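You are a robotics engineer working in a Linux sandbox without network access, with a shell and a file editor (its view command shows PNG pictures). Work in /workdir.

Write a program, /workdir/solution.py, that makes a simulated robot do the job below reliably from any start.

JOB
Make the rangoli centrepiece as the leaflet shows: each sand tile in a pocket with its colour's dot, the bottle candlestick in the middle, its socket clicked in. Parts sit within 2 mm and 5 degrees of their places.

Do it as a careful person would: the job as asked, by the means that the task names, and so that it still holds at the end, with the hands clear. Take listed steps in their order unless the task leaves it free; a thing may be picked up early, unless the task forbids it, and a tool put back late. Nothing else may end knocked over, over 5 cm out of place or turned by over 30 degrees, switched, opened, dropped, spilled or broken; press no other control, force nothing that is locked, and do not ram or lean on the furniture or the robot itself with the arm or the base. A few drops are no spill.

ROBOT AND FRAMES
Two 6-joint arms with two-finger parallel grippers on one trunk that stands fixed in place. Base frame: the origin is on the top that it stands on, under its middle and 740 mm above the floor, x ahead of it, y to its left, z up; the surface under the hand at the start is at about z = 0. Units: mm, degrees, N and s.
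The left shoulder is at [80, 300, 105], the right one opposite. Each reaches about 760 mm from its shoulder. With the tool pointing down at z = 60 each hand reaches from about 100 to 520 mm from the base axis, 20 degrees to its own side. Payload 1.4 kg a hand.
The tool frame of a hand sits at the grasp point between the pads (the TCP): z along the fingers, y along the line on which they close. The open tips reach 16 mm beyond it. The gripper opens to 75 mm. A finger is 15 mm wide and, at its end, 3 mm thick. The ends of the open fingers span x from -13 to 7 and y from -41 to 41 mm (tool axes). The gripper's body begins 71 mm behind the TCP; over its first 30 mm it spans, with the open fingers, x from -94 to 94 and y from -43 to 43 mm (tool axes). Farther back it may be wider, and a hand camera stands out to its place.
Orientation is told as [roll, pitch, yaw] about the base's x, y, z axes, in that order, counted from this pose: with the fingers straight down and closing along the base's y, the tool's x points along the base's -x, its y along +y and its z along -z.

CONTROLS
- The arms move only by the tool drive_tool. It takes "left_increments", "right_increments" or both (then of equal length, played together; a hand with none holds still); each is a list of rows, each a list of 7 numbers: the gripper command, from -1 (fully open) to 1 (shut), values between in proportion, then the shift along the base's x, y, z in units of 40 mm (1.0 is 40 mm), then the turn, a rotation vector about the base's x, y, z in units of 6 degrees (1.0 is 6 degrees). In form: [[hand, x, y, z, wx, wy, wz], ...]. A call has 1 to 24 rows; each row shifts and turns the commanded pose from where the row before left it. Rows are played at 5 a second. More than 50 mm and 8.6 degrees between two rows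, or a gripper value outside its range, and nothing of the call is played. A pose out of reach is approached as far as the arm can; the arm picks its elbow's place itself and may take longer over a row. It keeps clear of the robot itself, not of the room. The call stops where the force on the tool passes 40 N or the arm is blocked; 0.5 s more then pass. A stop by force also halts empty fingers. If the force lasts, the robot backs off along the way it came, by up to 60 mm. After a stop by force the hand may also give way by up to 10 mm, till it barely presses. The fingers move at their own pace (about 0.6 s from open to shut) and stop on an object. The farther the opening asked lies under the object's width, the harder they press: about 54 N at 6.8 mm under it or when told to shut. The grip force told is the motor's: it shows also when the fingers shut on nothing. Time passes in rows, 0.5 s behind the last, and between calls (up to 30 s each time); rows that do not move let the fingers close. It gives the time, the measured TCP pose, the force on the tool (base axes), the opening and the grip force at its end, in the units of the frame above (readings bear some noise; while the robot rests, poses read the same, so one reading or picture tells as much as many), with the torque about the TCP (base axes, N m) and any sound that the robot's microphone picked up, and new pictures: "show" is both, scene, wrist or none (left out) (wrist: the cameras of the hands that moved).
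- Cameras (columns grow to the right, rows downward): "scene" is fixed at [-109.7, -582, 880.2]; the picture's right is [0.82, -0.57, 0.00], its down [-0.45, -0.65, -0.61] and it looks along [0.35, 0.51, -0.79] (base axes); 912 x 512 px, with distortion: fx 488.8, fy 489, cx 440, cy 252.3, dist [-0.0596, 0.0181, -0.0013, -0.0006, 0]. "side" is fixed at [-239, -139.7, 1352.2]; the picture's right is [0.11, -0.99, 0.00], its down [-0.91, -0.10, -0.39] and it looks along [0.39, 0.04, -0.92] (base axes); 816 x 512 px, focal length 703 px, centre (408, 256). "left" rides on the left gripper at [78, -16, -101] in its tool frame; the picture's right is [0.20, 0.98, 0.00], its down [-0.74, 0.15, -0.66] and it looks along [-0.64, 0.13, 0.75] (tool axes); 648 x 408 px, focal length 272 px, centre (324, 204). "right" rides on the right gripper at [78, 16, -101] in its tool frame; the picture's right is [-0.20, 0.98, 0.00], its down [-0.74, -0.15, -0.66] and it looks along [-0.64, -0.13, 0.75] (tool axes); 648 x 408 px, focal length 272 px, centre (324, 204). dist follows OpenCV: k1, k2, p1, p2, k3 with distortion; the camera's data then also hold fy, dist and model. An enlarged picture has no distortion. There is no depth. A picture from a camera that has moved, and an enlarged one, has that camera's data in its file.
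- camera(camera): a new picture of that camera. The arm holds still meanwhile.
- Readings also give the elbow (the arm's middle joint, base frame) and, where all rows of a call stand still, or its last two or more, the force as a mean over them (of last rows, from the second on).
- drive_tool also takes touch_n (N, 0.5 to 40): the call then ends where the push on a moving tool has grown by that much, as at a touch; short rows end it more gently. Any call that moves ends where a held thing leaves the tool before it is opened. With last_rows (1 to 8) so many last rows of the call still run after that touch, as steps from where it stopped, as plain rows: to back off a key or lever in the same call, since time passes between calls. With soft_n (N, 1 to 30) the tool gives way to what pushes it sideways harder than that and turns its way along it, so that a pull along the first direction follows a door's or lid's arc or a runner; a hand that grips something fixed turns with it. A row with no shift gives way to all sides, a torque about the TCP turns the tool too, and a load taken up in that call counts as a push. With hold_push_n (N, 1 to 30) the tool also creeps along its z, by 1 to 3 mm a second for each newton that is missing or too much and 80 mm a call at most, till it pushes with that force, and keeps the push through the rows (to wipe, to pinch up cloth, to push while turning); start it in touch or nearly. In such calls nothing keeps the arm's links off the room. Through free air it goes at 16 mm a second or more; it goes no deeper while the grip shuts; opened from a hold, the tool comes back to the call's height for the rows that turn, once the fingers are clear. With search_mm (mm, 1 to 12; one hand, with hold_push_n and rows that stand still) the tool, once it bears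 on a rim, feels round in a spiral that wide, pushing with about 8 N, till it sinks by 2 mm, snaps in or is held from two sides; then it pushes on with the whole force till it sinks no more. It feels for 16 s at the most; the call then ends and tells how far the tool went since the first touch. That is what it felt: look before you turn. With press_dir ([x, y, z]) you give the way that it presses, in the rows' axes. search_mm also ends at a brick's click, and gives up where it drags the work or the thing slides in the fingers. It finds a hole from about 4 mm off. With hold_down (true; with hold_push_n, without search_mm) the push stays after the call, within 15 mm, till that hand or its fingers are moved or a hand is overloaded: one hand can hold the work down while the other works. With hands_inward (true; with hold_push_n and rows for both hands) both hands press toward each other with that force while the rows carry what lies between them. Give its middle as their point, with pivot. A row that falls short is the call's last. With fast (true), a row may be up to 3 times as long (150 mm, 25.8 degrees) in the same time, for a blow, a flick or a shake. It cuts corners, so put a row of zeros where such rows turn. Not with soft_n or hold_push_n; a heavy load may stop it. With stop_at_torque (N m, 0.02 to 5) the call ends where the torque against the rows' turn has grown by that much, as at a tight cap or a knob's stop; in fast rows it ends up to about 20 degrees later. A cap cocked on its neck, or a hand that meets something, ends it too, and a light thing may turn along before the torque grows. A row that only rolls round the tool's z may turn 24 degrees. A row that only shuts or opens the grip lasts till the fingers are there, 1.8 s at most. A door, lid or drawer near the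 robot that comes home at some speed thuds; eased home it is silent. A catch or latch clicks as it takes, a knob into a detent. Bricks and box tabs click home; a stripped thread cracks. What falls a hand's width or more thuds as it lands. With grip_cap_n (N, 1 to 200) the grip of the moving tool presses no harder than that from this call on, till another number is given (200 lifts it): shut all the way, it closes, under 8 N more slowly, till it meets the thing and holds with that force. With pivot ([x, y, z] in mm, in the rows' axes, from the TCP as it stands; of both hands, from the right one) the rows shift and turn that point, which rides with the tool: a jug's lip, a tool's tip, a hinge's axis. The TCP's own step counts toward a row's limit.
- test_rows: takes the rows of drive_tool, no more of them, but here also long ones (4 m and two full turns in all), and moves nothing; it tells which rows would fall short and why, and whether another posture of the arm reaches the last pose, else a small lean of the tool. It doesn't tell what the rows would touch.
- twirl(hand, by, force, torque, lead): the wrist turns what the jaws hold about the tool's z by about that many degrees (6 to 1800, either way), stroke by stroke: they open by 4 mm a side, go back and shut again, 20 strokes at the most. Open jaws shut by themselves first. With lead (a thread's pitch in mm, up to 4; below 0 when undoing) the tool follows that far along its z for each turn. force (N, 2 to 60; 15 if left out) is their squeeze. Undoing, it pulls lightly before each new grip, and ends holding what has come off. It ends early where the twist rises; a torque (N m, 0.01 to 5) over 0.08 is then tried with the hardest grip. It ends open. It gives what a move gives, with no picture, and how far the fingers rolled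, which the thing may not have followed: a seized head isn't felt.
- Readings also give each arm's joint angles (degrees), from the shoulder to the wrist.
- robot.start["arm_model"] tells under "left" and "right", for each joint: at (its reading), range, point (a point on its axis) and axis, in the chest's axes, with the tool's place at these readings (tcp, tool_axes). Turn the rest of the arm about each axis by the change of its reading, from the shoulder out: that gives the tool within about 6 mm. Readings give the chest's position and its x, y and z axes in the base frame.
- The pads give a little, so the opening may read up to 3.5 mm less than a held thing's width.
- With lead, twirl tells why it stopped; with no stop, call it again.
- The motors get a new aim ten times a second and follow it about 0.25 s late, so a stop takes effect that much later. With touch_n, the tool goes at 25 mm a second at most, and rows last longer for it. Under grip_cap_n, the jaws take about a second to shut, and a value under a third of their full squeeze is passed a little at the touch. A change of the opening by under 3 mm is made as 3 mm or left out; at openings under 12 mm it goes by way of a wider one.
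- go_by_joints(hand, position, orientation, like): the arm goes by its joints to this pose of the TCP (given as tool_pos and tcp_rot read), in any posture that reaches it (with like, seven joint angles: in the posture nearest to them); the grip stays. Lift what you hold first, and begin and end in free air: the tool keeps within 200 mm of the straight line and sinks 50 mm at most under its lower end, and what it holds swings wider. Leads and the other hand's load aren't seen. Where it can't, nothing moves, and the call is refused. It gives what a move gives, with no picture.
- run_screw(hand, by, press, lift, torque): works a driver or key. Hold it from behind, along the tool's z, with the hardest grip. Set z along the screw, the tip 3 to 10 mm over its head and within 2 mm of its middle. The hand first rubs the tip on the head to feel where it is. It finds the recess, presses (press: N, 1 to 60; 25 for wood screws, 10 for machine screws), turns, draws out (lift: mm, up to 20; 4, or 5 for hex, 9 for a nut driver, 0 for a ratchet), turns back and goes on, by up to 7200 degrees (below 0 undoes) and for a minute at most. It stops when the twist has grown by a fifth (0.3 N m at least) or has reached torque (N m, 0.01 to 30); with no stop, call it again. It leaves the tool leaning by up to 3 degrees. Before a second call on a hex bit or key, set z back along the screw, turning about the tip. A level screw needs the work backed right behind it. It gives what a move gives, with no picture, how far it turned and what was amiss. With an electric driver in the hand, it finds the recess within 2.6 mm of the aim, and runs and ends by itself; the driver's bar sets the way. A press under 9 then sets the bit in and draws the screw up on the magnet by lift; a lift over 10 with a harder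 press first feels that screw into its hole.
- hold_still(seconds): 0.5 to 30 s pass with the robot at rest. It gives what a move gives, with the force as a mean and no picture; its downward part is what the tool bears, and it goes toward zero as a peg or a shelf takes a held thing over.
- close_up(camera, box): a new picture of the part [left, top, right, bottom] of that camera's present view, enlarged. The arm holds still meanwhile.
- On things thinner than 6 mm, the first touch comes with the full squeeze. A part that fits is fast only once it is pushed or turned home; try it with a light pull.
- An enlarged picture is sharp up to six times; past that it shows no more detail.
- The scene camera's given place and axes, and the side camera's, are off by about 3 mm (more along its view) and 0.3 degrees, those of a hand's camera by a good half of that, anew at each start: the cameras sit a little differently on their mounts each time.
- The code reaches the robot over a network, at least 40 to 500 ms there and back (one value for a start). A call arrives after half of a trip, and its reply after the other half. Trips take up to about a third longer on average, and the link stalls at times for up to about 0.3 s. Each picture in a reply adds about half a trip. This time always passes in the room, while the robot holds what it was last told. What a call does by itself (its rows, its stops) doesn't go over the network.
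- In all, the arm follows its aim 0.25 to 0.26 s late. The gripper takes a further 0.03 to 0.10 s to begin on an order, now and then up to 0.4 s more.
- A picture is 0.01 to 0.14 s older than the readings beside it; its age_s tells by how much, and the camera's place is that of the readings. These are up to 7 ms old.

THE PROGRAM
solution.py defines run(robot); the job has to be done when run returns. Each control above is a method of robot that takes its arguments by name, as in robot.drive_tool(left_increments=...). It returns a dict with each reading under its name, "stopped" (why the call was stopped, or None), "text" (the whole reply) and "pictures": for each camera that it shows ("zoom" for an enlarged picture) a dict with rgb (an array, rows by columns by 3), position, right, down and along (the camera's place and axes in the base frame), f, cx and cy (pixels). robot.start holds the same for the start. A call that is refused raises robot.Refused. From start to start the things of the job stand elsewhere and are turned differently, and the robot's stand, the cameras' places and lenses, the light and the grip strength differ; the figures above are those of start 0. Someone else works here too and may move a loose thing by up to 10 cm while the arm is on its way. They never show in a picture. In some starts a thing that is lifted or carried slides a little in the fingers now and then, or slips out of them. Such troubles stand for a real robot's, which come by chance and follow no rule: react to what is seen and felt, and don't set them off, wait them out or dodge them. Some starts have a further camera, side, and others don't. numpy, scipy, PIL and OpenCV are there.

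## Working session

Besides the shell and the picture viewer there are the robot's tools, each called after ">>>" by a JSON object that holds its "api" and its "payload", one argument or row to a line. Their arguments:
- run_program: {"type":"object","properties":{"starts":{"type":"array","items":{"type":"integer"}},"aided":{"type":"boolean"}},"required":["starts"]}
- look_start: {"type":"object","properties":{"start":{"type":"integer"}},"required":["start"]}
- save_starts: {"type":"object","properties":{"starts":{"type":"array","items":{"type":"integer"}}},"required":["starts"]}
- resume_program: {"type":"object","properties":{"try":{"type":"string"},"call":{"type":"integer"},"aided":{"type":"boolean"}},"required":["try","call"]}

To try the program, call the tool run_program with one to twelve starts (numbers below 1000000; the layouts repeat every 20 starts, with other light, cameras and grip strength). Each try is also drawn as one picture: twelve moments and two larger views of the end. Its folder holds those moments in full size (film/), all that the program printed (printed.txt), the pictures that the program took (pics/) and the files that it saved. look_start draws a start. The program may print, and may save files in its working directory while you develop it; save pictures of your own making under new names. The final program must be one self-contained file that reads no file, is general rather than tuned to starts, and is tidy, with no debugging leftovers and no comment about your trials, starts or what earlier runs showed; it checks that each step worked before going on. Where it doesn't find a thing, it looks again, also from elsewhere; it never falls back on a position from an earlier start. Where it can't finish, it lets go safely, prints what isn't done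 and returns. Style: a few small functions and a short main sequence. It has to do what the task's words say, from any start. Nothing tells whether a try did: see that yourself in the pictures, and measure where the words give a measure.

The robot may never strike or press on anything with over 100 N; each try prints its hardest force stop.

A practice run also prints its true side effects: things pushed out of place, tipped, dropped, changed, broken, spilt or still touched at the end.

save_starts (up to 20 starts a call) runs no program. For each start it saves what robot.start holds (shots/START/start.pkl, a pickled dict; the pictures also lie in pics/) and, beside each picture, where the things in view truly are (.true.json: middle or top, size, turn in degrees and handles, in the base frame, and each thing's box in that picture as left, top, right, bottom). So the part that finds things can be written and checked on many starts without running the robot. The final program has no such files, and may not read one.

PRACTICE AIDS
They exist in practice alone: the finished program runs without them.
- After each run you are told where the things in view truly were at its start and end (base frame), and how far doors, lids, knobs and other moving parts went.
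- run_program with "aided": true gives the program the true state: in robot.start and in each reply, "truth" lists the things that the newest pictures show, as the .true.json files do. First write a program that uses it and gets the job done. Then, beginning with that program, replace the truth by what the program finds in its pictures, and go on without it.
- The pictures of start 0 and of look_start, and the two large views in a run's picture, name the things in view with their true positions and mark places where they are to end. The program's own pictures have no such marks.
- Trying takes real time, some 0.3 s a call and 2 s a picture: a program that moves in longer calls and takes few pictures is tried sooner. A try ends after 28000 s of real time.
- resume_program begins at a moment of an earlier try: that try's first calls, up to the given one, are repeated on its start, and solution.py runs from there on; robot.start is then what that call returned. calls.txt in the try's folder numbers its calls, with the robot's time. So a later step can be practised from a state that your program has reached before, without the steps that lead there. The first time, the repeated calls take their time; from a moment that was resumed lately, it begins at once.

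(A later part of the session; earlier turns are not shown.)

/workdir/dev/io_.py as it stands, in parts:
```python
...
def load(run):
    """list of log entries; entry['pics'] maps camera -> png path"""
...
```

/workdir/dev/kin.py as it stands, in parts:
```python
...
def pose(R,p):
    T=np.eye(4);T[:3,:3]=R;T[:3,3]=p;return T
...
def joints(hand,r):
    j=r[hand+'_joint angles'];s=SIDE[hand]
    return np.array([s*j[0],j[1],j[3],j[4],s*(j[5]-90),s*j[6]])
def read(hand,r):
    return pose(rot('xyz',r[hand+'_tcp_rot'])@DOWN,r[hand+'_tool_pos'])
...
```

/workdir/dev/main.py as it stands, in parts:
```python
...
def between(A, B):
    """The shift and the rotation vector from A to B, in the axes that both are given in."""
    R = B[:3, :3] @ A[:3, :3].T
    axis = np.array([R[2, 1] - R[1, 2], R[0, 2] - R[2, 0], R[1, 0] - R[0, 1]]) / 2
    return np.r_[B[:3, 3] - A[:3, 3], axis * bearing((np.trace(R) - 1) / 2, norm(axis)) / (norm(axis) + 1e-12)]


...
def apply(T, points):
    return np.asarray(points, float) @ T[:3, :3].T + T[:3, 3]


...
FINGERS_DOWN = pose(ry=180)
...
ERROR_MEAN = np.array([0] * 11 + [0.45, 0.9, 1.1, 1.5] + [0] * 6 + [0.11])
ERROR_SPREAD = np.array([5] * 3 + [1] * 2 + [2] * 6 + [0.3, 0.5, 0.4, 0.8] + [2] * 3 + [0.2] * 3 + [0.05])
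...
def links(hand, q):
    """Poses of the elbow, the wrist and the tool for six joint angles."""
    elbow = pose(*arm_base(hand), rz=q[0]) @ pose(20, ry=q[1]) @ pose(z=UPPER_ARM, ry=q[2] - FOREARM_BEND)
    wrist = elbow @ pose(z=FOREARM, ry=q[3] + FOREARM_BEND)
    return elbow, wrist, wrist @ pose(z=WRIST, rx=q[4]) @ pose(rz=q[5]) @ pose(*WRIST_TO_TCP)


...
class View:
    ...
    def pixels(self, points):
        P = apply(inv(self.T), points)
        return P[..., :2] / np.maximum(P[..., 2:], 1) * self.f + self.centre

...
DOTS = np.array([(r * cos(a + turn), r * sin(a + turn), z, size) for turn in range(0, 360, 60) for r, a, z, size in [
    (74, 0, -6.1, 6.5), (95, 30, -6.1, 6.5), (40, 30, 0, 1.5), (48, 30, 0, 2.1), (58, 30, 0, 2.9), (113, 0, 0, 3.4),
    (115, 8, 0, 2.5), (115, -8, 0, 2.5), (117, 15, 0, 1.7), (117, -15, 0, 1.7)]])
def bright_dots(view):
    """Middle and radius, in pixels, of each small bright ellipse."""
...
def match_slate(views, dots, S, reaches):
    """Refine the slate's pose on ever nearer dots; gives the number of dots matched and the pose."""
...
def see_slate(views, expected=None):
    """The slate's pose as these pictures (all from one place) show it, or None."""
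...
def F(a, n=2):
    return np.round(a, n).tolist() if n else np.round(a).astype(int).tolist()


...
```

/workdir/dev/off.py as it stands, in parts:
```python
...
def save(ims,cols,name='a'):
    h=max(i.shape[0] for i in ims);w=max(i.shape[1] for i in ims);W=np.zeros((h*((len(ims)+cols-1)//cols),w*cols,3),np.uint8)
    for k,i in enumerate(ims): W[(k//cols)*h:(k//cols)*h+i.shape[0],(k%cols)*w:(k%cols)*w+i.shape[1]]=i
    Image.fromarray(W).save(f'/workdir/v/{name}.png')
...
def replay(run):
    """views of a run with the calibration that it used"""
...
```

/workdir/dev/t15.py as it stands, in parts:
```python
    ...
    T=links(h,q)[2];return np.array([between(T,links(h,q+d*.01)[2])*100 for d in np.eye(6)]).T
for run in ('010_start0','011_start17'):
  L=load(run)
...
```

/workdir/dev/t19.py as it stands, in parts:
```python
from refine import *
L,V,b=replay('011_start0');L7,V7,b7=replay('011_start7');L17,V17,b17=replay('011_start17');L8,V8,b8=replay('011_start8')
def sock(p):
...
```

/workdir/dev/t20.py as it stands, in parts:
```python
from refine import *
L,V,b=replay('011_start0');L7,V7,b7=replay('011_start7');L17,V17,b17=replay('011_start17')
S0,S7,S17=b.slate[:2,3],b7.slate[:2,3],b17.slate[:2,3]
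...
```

View /workdir/v/a.png

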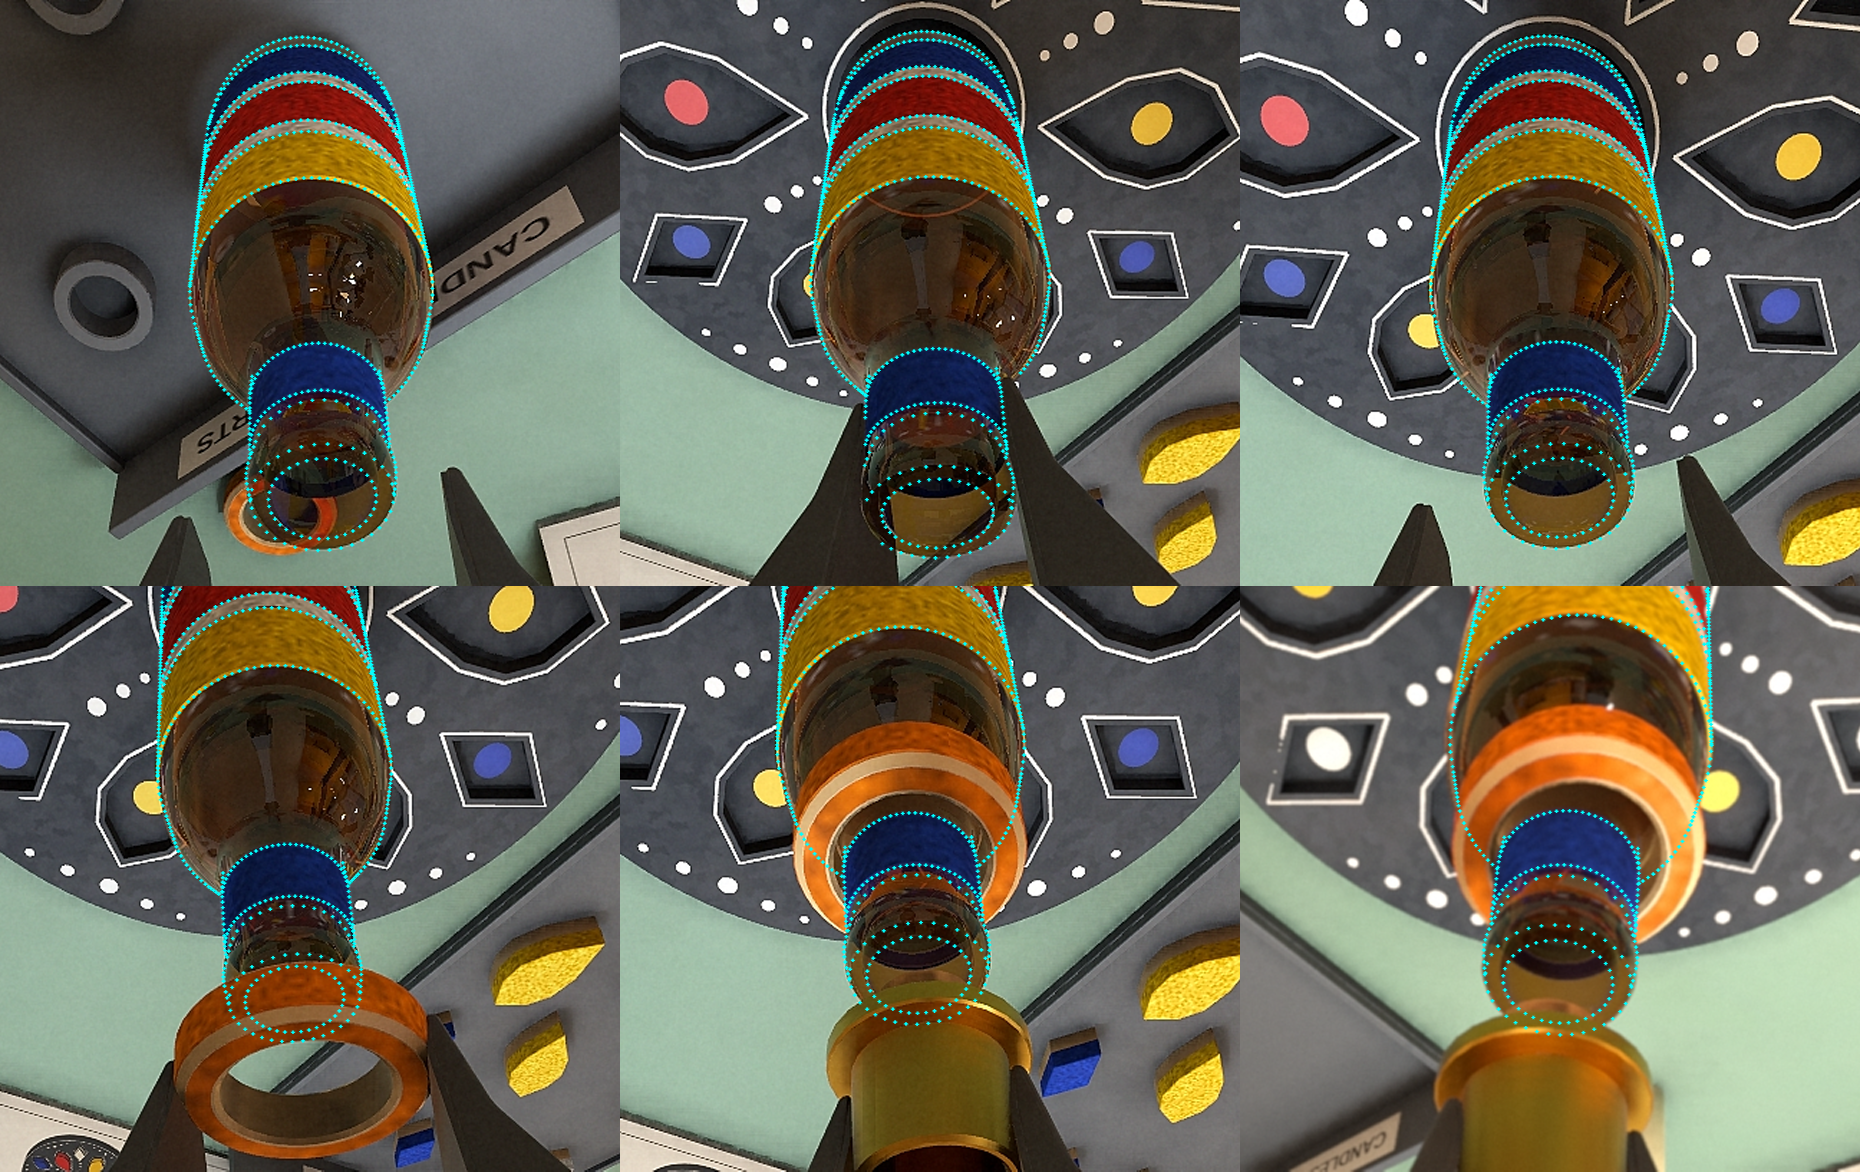

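```bash
cd /workdir/dev; sed -n '13,50p' ../runs/011_start17/notes.txt | grep -v -E "^(right|left|chest)" | cut -c1-120; cat > t21.py <<'E'
from off import *
for r in ['011_start7','011_start17','011_start4','011_start12']:
    L,V,b=replay(r);print(r,[F(np.abs((a.errors-ERROR_MEAN)/ERROR_SPREAD).max(),1) for a in b.arms])
    for n,v in V.items():
        if n>93: break
        S=see_slate([v],b.slate)
        if S is not None:
            d=between(b.slate,S)
            if norm(d[:3])>3:
                dots=[np.vstack([bright_dots(v), [-99, -99, 1]])]
                print('  ',n,v.arm.hand,F(d,1),match_slate([v],dots,S,(.5,))[0],round((inv(v.T)@S)[2,3]))
E
python t21.py; ls ../runs/011_start4
```

```text
[115] MOVE ring right [467, -201, 0] -> home [234, 88, 124] 5.7 [15, 20, 108, 23, 0, 0] [66, 16, 82, 51, -3, -6]
[118]  at [-2.77, 0.36, 0.73, -0.47, -0.56, 0.03] 0.68
[123]  grasp [-0.4, 0.2, -0.54, -0.12, -0.17, 0.31]
[124]  width 44.6
[127]  bottle [-0.06, 0.23, -0.04, -0.29, 0.28, 0.03] 0.83
[127]  slate [-0.03, 0.26, -0.04, -0.29, 0.28, 0.03]
[128]  held [0.82, 0.52, -0.45, 0.01, -0.01, 0.16] 0.69
[134]  over [0.01, -0.16, 42.76, 0.09, 0.06, 0.05]
[135]  down [-0.65, -1.22, -1.82, 0.32, 0.16, -0.03] [-0.6, -1.3, 8.1]
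[139]  after [-1.1, -0.05, -2.23, -2.27, 0.62, 1.63] 0.65
[139] MOVE socket left [247, -196, 5] -> home [234, 88, 150] 4.7 [-68, 43, 64, 46, 2, 5] [-49, -14, 104, 64, -1, 0]
[145]  at [0.56, 0.25, -0.24, 0.27, 0.43, -2.52] 0.64
[145] TROUBLE the socket is not where it was
[145] search ['socket'] [247, -196, 5]
[149] search ['socket'] [332, -153, 5]
[151] MOVE socket left [245, -196, 6] -> home [234, 88, 150] 3.9 [-68, 55, 41, 65, 1, 5] [-49, -7, 96, 72, 0, 0]
[156] gone dish [193, -259, 7]
[157]  at [1.73, -0.14, -0.87, -0.16, 0.04, -0.02] 0.7
[162]  grasp [0.68, 0.13, -0.25, 0.11, 0.08, 0.06]
[163]  width 24.2
[166]  bottle [-0.43, 0.3, -0.62, 0.18, 0.44, -0.03] 0.65
[166]  slate [-0.39, 0.29, -0.62, 0.18, 0.44, -0.03]
[167]  held [-0.18, 0.05, -0.65, 0.59, 0.13, -1.1] 0.65
[173]  over [0.29, -0.06, 17.2, -0.37, -0.02, 0.2]
[175] .06]
hardest press of base, trunk or arm so far: 39 N
[175]  down [2.83, -3.74, -4.93, -2.33, -1.36, 0.14] [-3.4, 2.5, 30.7]
[179]  after [0.55, 0.4, 1.81, 0.12, -0.19, -0.97] 0.71
[179] search ['dish'] [193, -259, 7]
[182] search ['dish'] [204, -270, 7]
011_start7 [1.0, 2.1]
   59 right [-1.8, 5.2, 0.1, 0.1, -0.0, 1.3] 48 292
   83 right [-3.3, 10.6, 0.1, -0.1, -0.0, 2.9] 28 151
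011_start17 [1.4, 1.2]
   65 right [-2.4, -1.8, -9.0, -1.4, 0.1, 0.4] 49 321
011_start4 [9.8, 7.3]
   10 left [3.4, 5.1, -2.1, -0.3, 0.2, -0.6] 23 544
   29 right [-0.5, -4.8, -2.8, 0.2, -0.3, 0.0] 45 443
   31 right [0.8, -7.1, -4.9, 0.2, 0.2, 0.1] 18 486
   33 right [5.4, -1.2, 1.9, -0.1, 0.1, -0.5] 35 319
   35 right [-0.1, -2.1, -2.5, 0.1, 0.1, -0.1] 55 339
   39 right [6.0, 1.9, -1.1, 0.0, -0.9, -0.4] 17 399
   46 left [9.2, -0.3, 1.6, 0.1, 0.1, -0.5] 57 336
   48 left [11.1, -0.0, 0.5, 0.1, 0.0, -0.4] 51 321
   51 left [2.8, -0.1, -1.3, -0.0, 0.1, -0.5] 55 327
   53 left [3.6, 1.3, -1.1, 0.0, 0.0, -0.4] 53 289
   57 right [5.2, -3.6, 2.4, 0.0, -0.0, -0.2] 55 346
   59 right [4.9, -2.9, 3.1, 0.0, 0.1, -0.2] 45 314
   62 right [-0.0, -2.6, -1.8, -0.3, 0.4, -0.4] 45 310
   68 left [5.1, -3.5, -0.5, 0.1, 0.0, -0.3] 48 212
   70 left [-45.0, 0.5, -0.9, -0.0, 0.0, 0.7] 46 208
   72 left [-39.6, 0.5, 0.3, 0.0, -0.1, 0.7] 32 195
   74 left [-47.0, 0.5, 2.3, -0.2, -0.1, 0.6] 30 182
   77 left [-51.8, 0.4, 0.6, 0.1, 0.0, 0.4] 48 247
   81 right [-38.0, 2.9, -0.1, -0.0, -0.1, 0.4] 42 188
   84 right [-51.2, 8.2, -1.4, 0.0, 0.1, 0.6] 47 219
   87 right [-40.1, -0.3, 1.7, 0.1, -0.1, 0.5] 38 215
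   89 right [-44.7, 4.6, 0.0, -0.1, -0.0, 0.7] 31 186
   91 right [-36.5, 2.2, -0.6, -0.0, -0.3, 0.1] 47 217
011_start12 [1.8, 1.9]
   37 right [-1.4, -1.4, -2.6, -0.3, 0.7, 0.0] 20 469
bench248.pkl
bench363.pkl
bench521.pkl
bench673.pkl
bench832.pkl
bench91.pkl
calls.txt
film
film.png
log.jsonl
notes.txt
pics
printed.txt
solution.py
```

```bash
cd /workdir/dev; cat > t22.py <<'E'
from off import *
import kin
for r,ns in [('011_start7',(59,83)),('011_start17',(65,))]:
    L,V,b=replay(r)
    for n in ns:
        print(r,n,'view q',F(V[n].q,1),json.load(open(L[n]['pics'][list(L[n]['pics'])[0]].replace('.png','.json'))).get('age_s'))
        for k in range(n-2,n+2):
            e=L[k]
            if 'right_joint angles' in e['r']: print('  ',k,e['call'],len(e['kw'].get('right_increments',[])),e['r'].get('time_s'),F(kin.joints('right',e['r']),1),e['r'].get('stopped'), F(np.array(e['kw'].get('right_increments',[[0]*7]))[-3:,1:],1) if k==n-1 else '')
# statistics: view q against the last reading
D=[]
for r in ['011_start7','011_start17','011_start0','011_start12','010_start0']:
    L,V,b=replay(r)
    for n,v in V.items():
        k=max(k for k in range(n) if v.arm.hand+'_joint angles' in L[k]['r'])
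        D.append(np.abs(v.q-kin.joints(v.arm.hand,L[k]['r'])).max())
print(np.percentile(D,[50,90,95,99,100]))
E
python t22.py
```

```text
011_start7 59 view q [-2.7, -29.8, 110.0, 70.5, -4.9, 96.2] 0.038
   57 drive_tool 0 123.5 [-44.2, -54.8, 114.9, 80.2, 0.9, 0.7] None 
   58 drive_tool 11 126.6 [-3.0, -29.9, 110.1, 70.5, -5.1, 95.9] None [[0.4, 0.4, 0.0, 0.9, 0.1, -0.6], [0.3, 0.4, -0.0, 0.9, 0.2, -0.6], [0.0, 0.0, 0.0, 0.0, 0.0, 0.0]]
   60 drive_tool 14 131.3 [19.9, -8.2, 90.6, 82.1, -3.9, 23.0] None 
011_start7 83 view q [6.8, 2.5, 100.2, 81.6, 20.6, 30.7] 0.051
   81 drive_tool 0 193.8 [-42.3, -54.8, 114.8, 80.5, 2.1, 2.5] None 
   82 drive_tool 10 196.7 [6.7, 2.4, 100.3, 81.7, 20.6, 29.9] None [[0.4, 0.4, -0.4, -0.3, 0.7, 0.4], [0.3, 0.5, -0.4, -0.4, 0.6, 0.4], [0.0, 0.0, 0.0, 0.0, 0.0, 0.0]]
   84 drive_tool 12 200.7 [-4.2, -5.2, 114.6, 65.7, -17.5, 88.0] None 
011_start17 65 view q [94.1, 24.9, 56.5, 83.7, 34.2, -74.3] 0.074
   63 drive_tool 24 142.1 [80.2, 15.8, 66.3, 75.5, 18.6, -23.2] None 
   64 drive_tool 12 145.3 [93.9, 25.0, 56.1, 83.9, 34.0, -74.5] None [[-0.0, 0.2, -0.5, -0.5, -0.0, -0.0], [-0.0, 0.2, -0.5, -0.5, -0.0, -0.0], [0.0, 0.0, 0.0, 0.0, 0.0, 0.0]]
   66 drive_tool 24 162.3 [6.0, -24.9, 92.9, 81.5, 12.4, -27.4] None Traceback (most recent call last):
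  File "/workdir/dev/t22.py", line 13, in <module>
    L,V,b=replay(r)
          ~~~~~~^^^
  File "/workdir/dev/off.py", line 72, in replay
    b=pickle.load(open(fs[0],'rb'))
                       ~~^^^
IndexError: list index out of range
```

```bash
cd /workdir/dev; cat > t22.py <<'E'
from off import *
import kin
L,V,b=replay('011_start7')
print(L[83]['r'],L[83]['kw']);print(open(L[83]['pics']['zoom'].replace('.png','.json')).read())
print(L[82]['r']['text'][:900])
ims=[]
for n in (83,59):
    v=V[n];im=v.rgb.copy()
    for p in v.pixels(apply(b.slate,DOTS[:,:3])): cv2.circle(im,tuple(int(x) for x in p),3,(255,0,0),1)
    ims.append(im)
save(ims,2)
E
python t22.py; sed -n '80,86p' ../runs/011_start7/calls.txt | cut -c1-200
```

```text
{'stopped': None, 'text': '1.80 times; it has an f, cx and cy of its own', '1.80 times; it has an f, cx and cy of its own': '', 'cams': ['zoom']} {'camera': 'right', 'box': [287.5393991674531, 0.0, 648.0, 226.95667459827027]}
{"position": [229.1, -232.2, 218.9], "right": [0.565, 0.7645, -0.3104], "down": [0.6414, -0.1704, 0.748], "along": [0.5189, -0.6217, -0.5868], "f": 488.0, "cx": 65.7, "cy": 366.7, "age_s": 0.051}
time_s: 196.7
left_tool_pos: [135.6, 373.6, 218.8]
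left_tcp_rot: [-0.6, -40.0, 45.5]
left_force: [-0.3, 0.3, 1.4]
left_torque: [-0.01, -0.02, 0.05]
left_width: 75.1
left_grip_force: 0.1
left_joint angles: [-44.1, -55.1, 0.0, 114.9, 80.3, 90.3, 1.0]
left_elbow: [-81.0, 163.0, 256.0]
right_tool_pos: [289.8, -311.1, 139.9]
right_tcp_rot: [-20.1, -6.2, -21.3]
right_force: [-0.4, -0.8, 0.4]
right_torque: [0.06, 0.06, 0.0]
right_width: 75.1
right_grip_force: 0.1
right_joint angles: [6.7, 2.4, 0.0, 100.3, 81.7, 110.6, 29.9]
right_elbow: [91.0, -296.1, 369.1]
right joints allow a turn about the tool's z of: [90.0, -160.0]
chest position: [-0.0, -0.2, 104.9]
chest axes: [[1.0, 0.0, 0.0], [0.0, 1.0, 0.0], [0.0, 0.0, 1.0]]
80 190.1 s drive_tool
81 193.8 s drive_tool
82 196.7 s drive_tool
83 197.0 s close_up
84 200.7 s drive_tool
85 201.0 s close_up
86 204.1 s drive_tool
```

View /workdir/v/a.png

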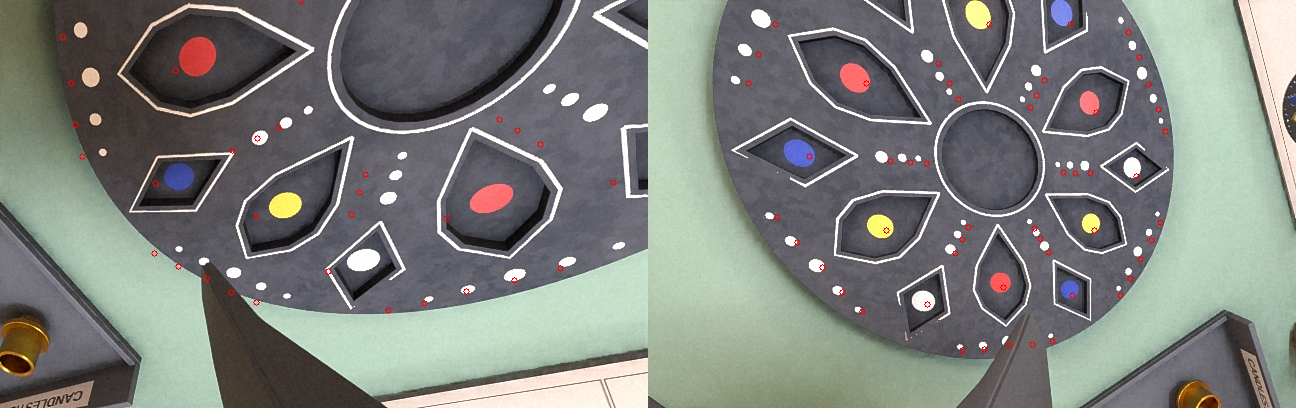

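```bash
cd /workdir/dev; cat > t22.py <<'E'
from off import *
import kin
R=[]
for r in ['011_start7','011_start17','011_start0','011_start12','011_start8']:
    L,V,b=replay(r)
    for n,v in V.items():
        if n>93: break
        S=see_slate([v],b.slate)
        if S is None: continue
        k=max(k for k in range(n) if v.arm.hand+'_joint angles' in L[k]['r'])
        e=L[k]['r'];h=v.arm.hand;rx,ry,rz=e[h+'_tcp_rot']
        T=pose(*e[h+'_tool_pos'],rz=rz)@pose(ry=ry)@pose(rx=rx)@FINGERS_DOWN
        d=between(T,links(h,v.q)[2])
        age=json.load(open(list(L[n]['pics'].values())[0].replace('.png','.json')))['age_s']
        R.append([norm(between(b.slate,S)[:3]),norm(d[:3]),norm(d[3:]),age])
R=np.array(R);print(R[np.argsort(-R[:,0])][:12]);print(np.percentile(R,[25,50,75,90,100],axis=0))
E
python t22.py
```

```text
[[11.12  1.62  0.68  0.05]
 [ 9.49  1.24  0.15  0.07]
 [ 5.52  0.74  0.11  0.04]
 [ 3.23  1.27  0.03  0.13]
 [ 2.83  0.95  0.19  0.03]
 [ 2.68  0.75  0.16  0.03]
 [ 2.6   1.1   0.07  0.03]
 [ 2.51  0.86  0.2   0.1 ]
 [ 2.32  0.48  0.09  0.03]
 [ 2.3   1.2   0.15  0.04]
 [ 2.26  0.93  0.17  0.1 ]
 [ 2.14  0.52  0.04  0.11]]
[[ 0.45  0.57  0.06  0.03]
 [ 0.72  0.74  0.1   0.05]
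 [ 1.08  1.    0.13  0.1 ]
 [ 1.81  1.24  0.16  0.12]
 [11.12  1.64  0.68  0.14]]
```

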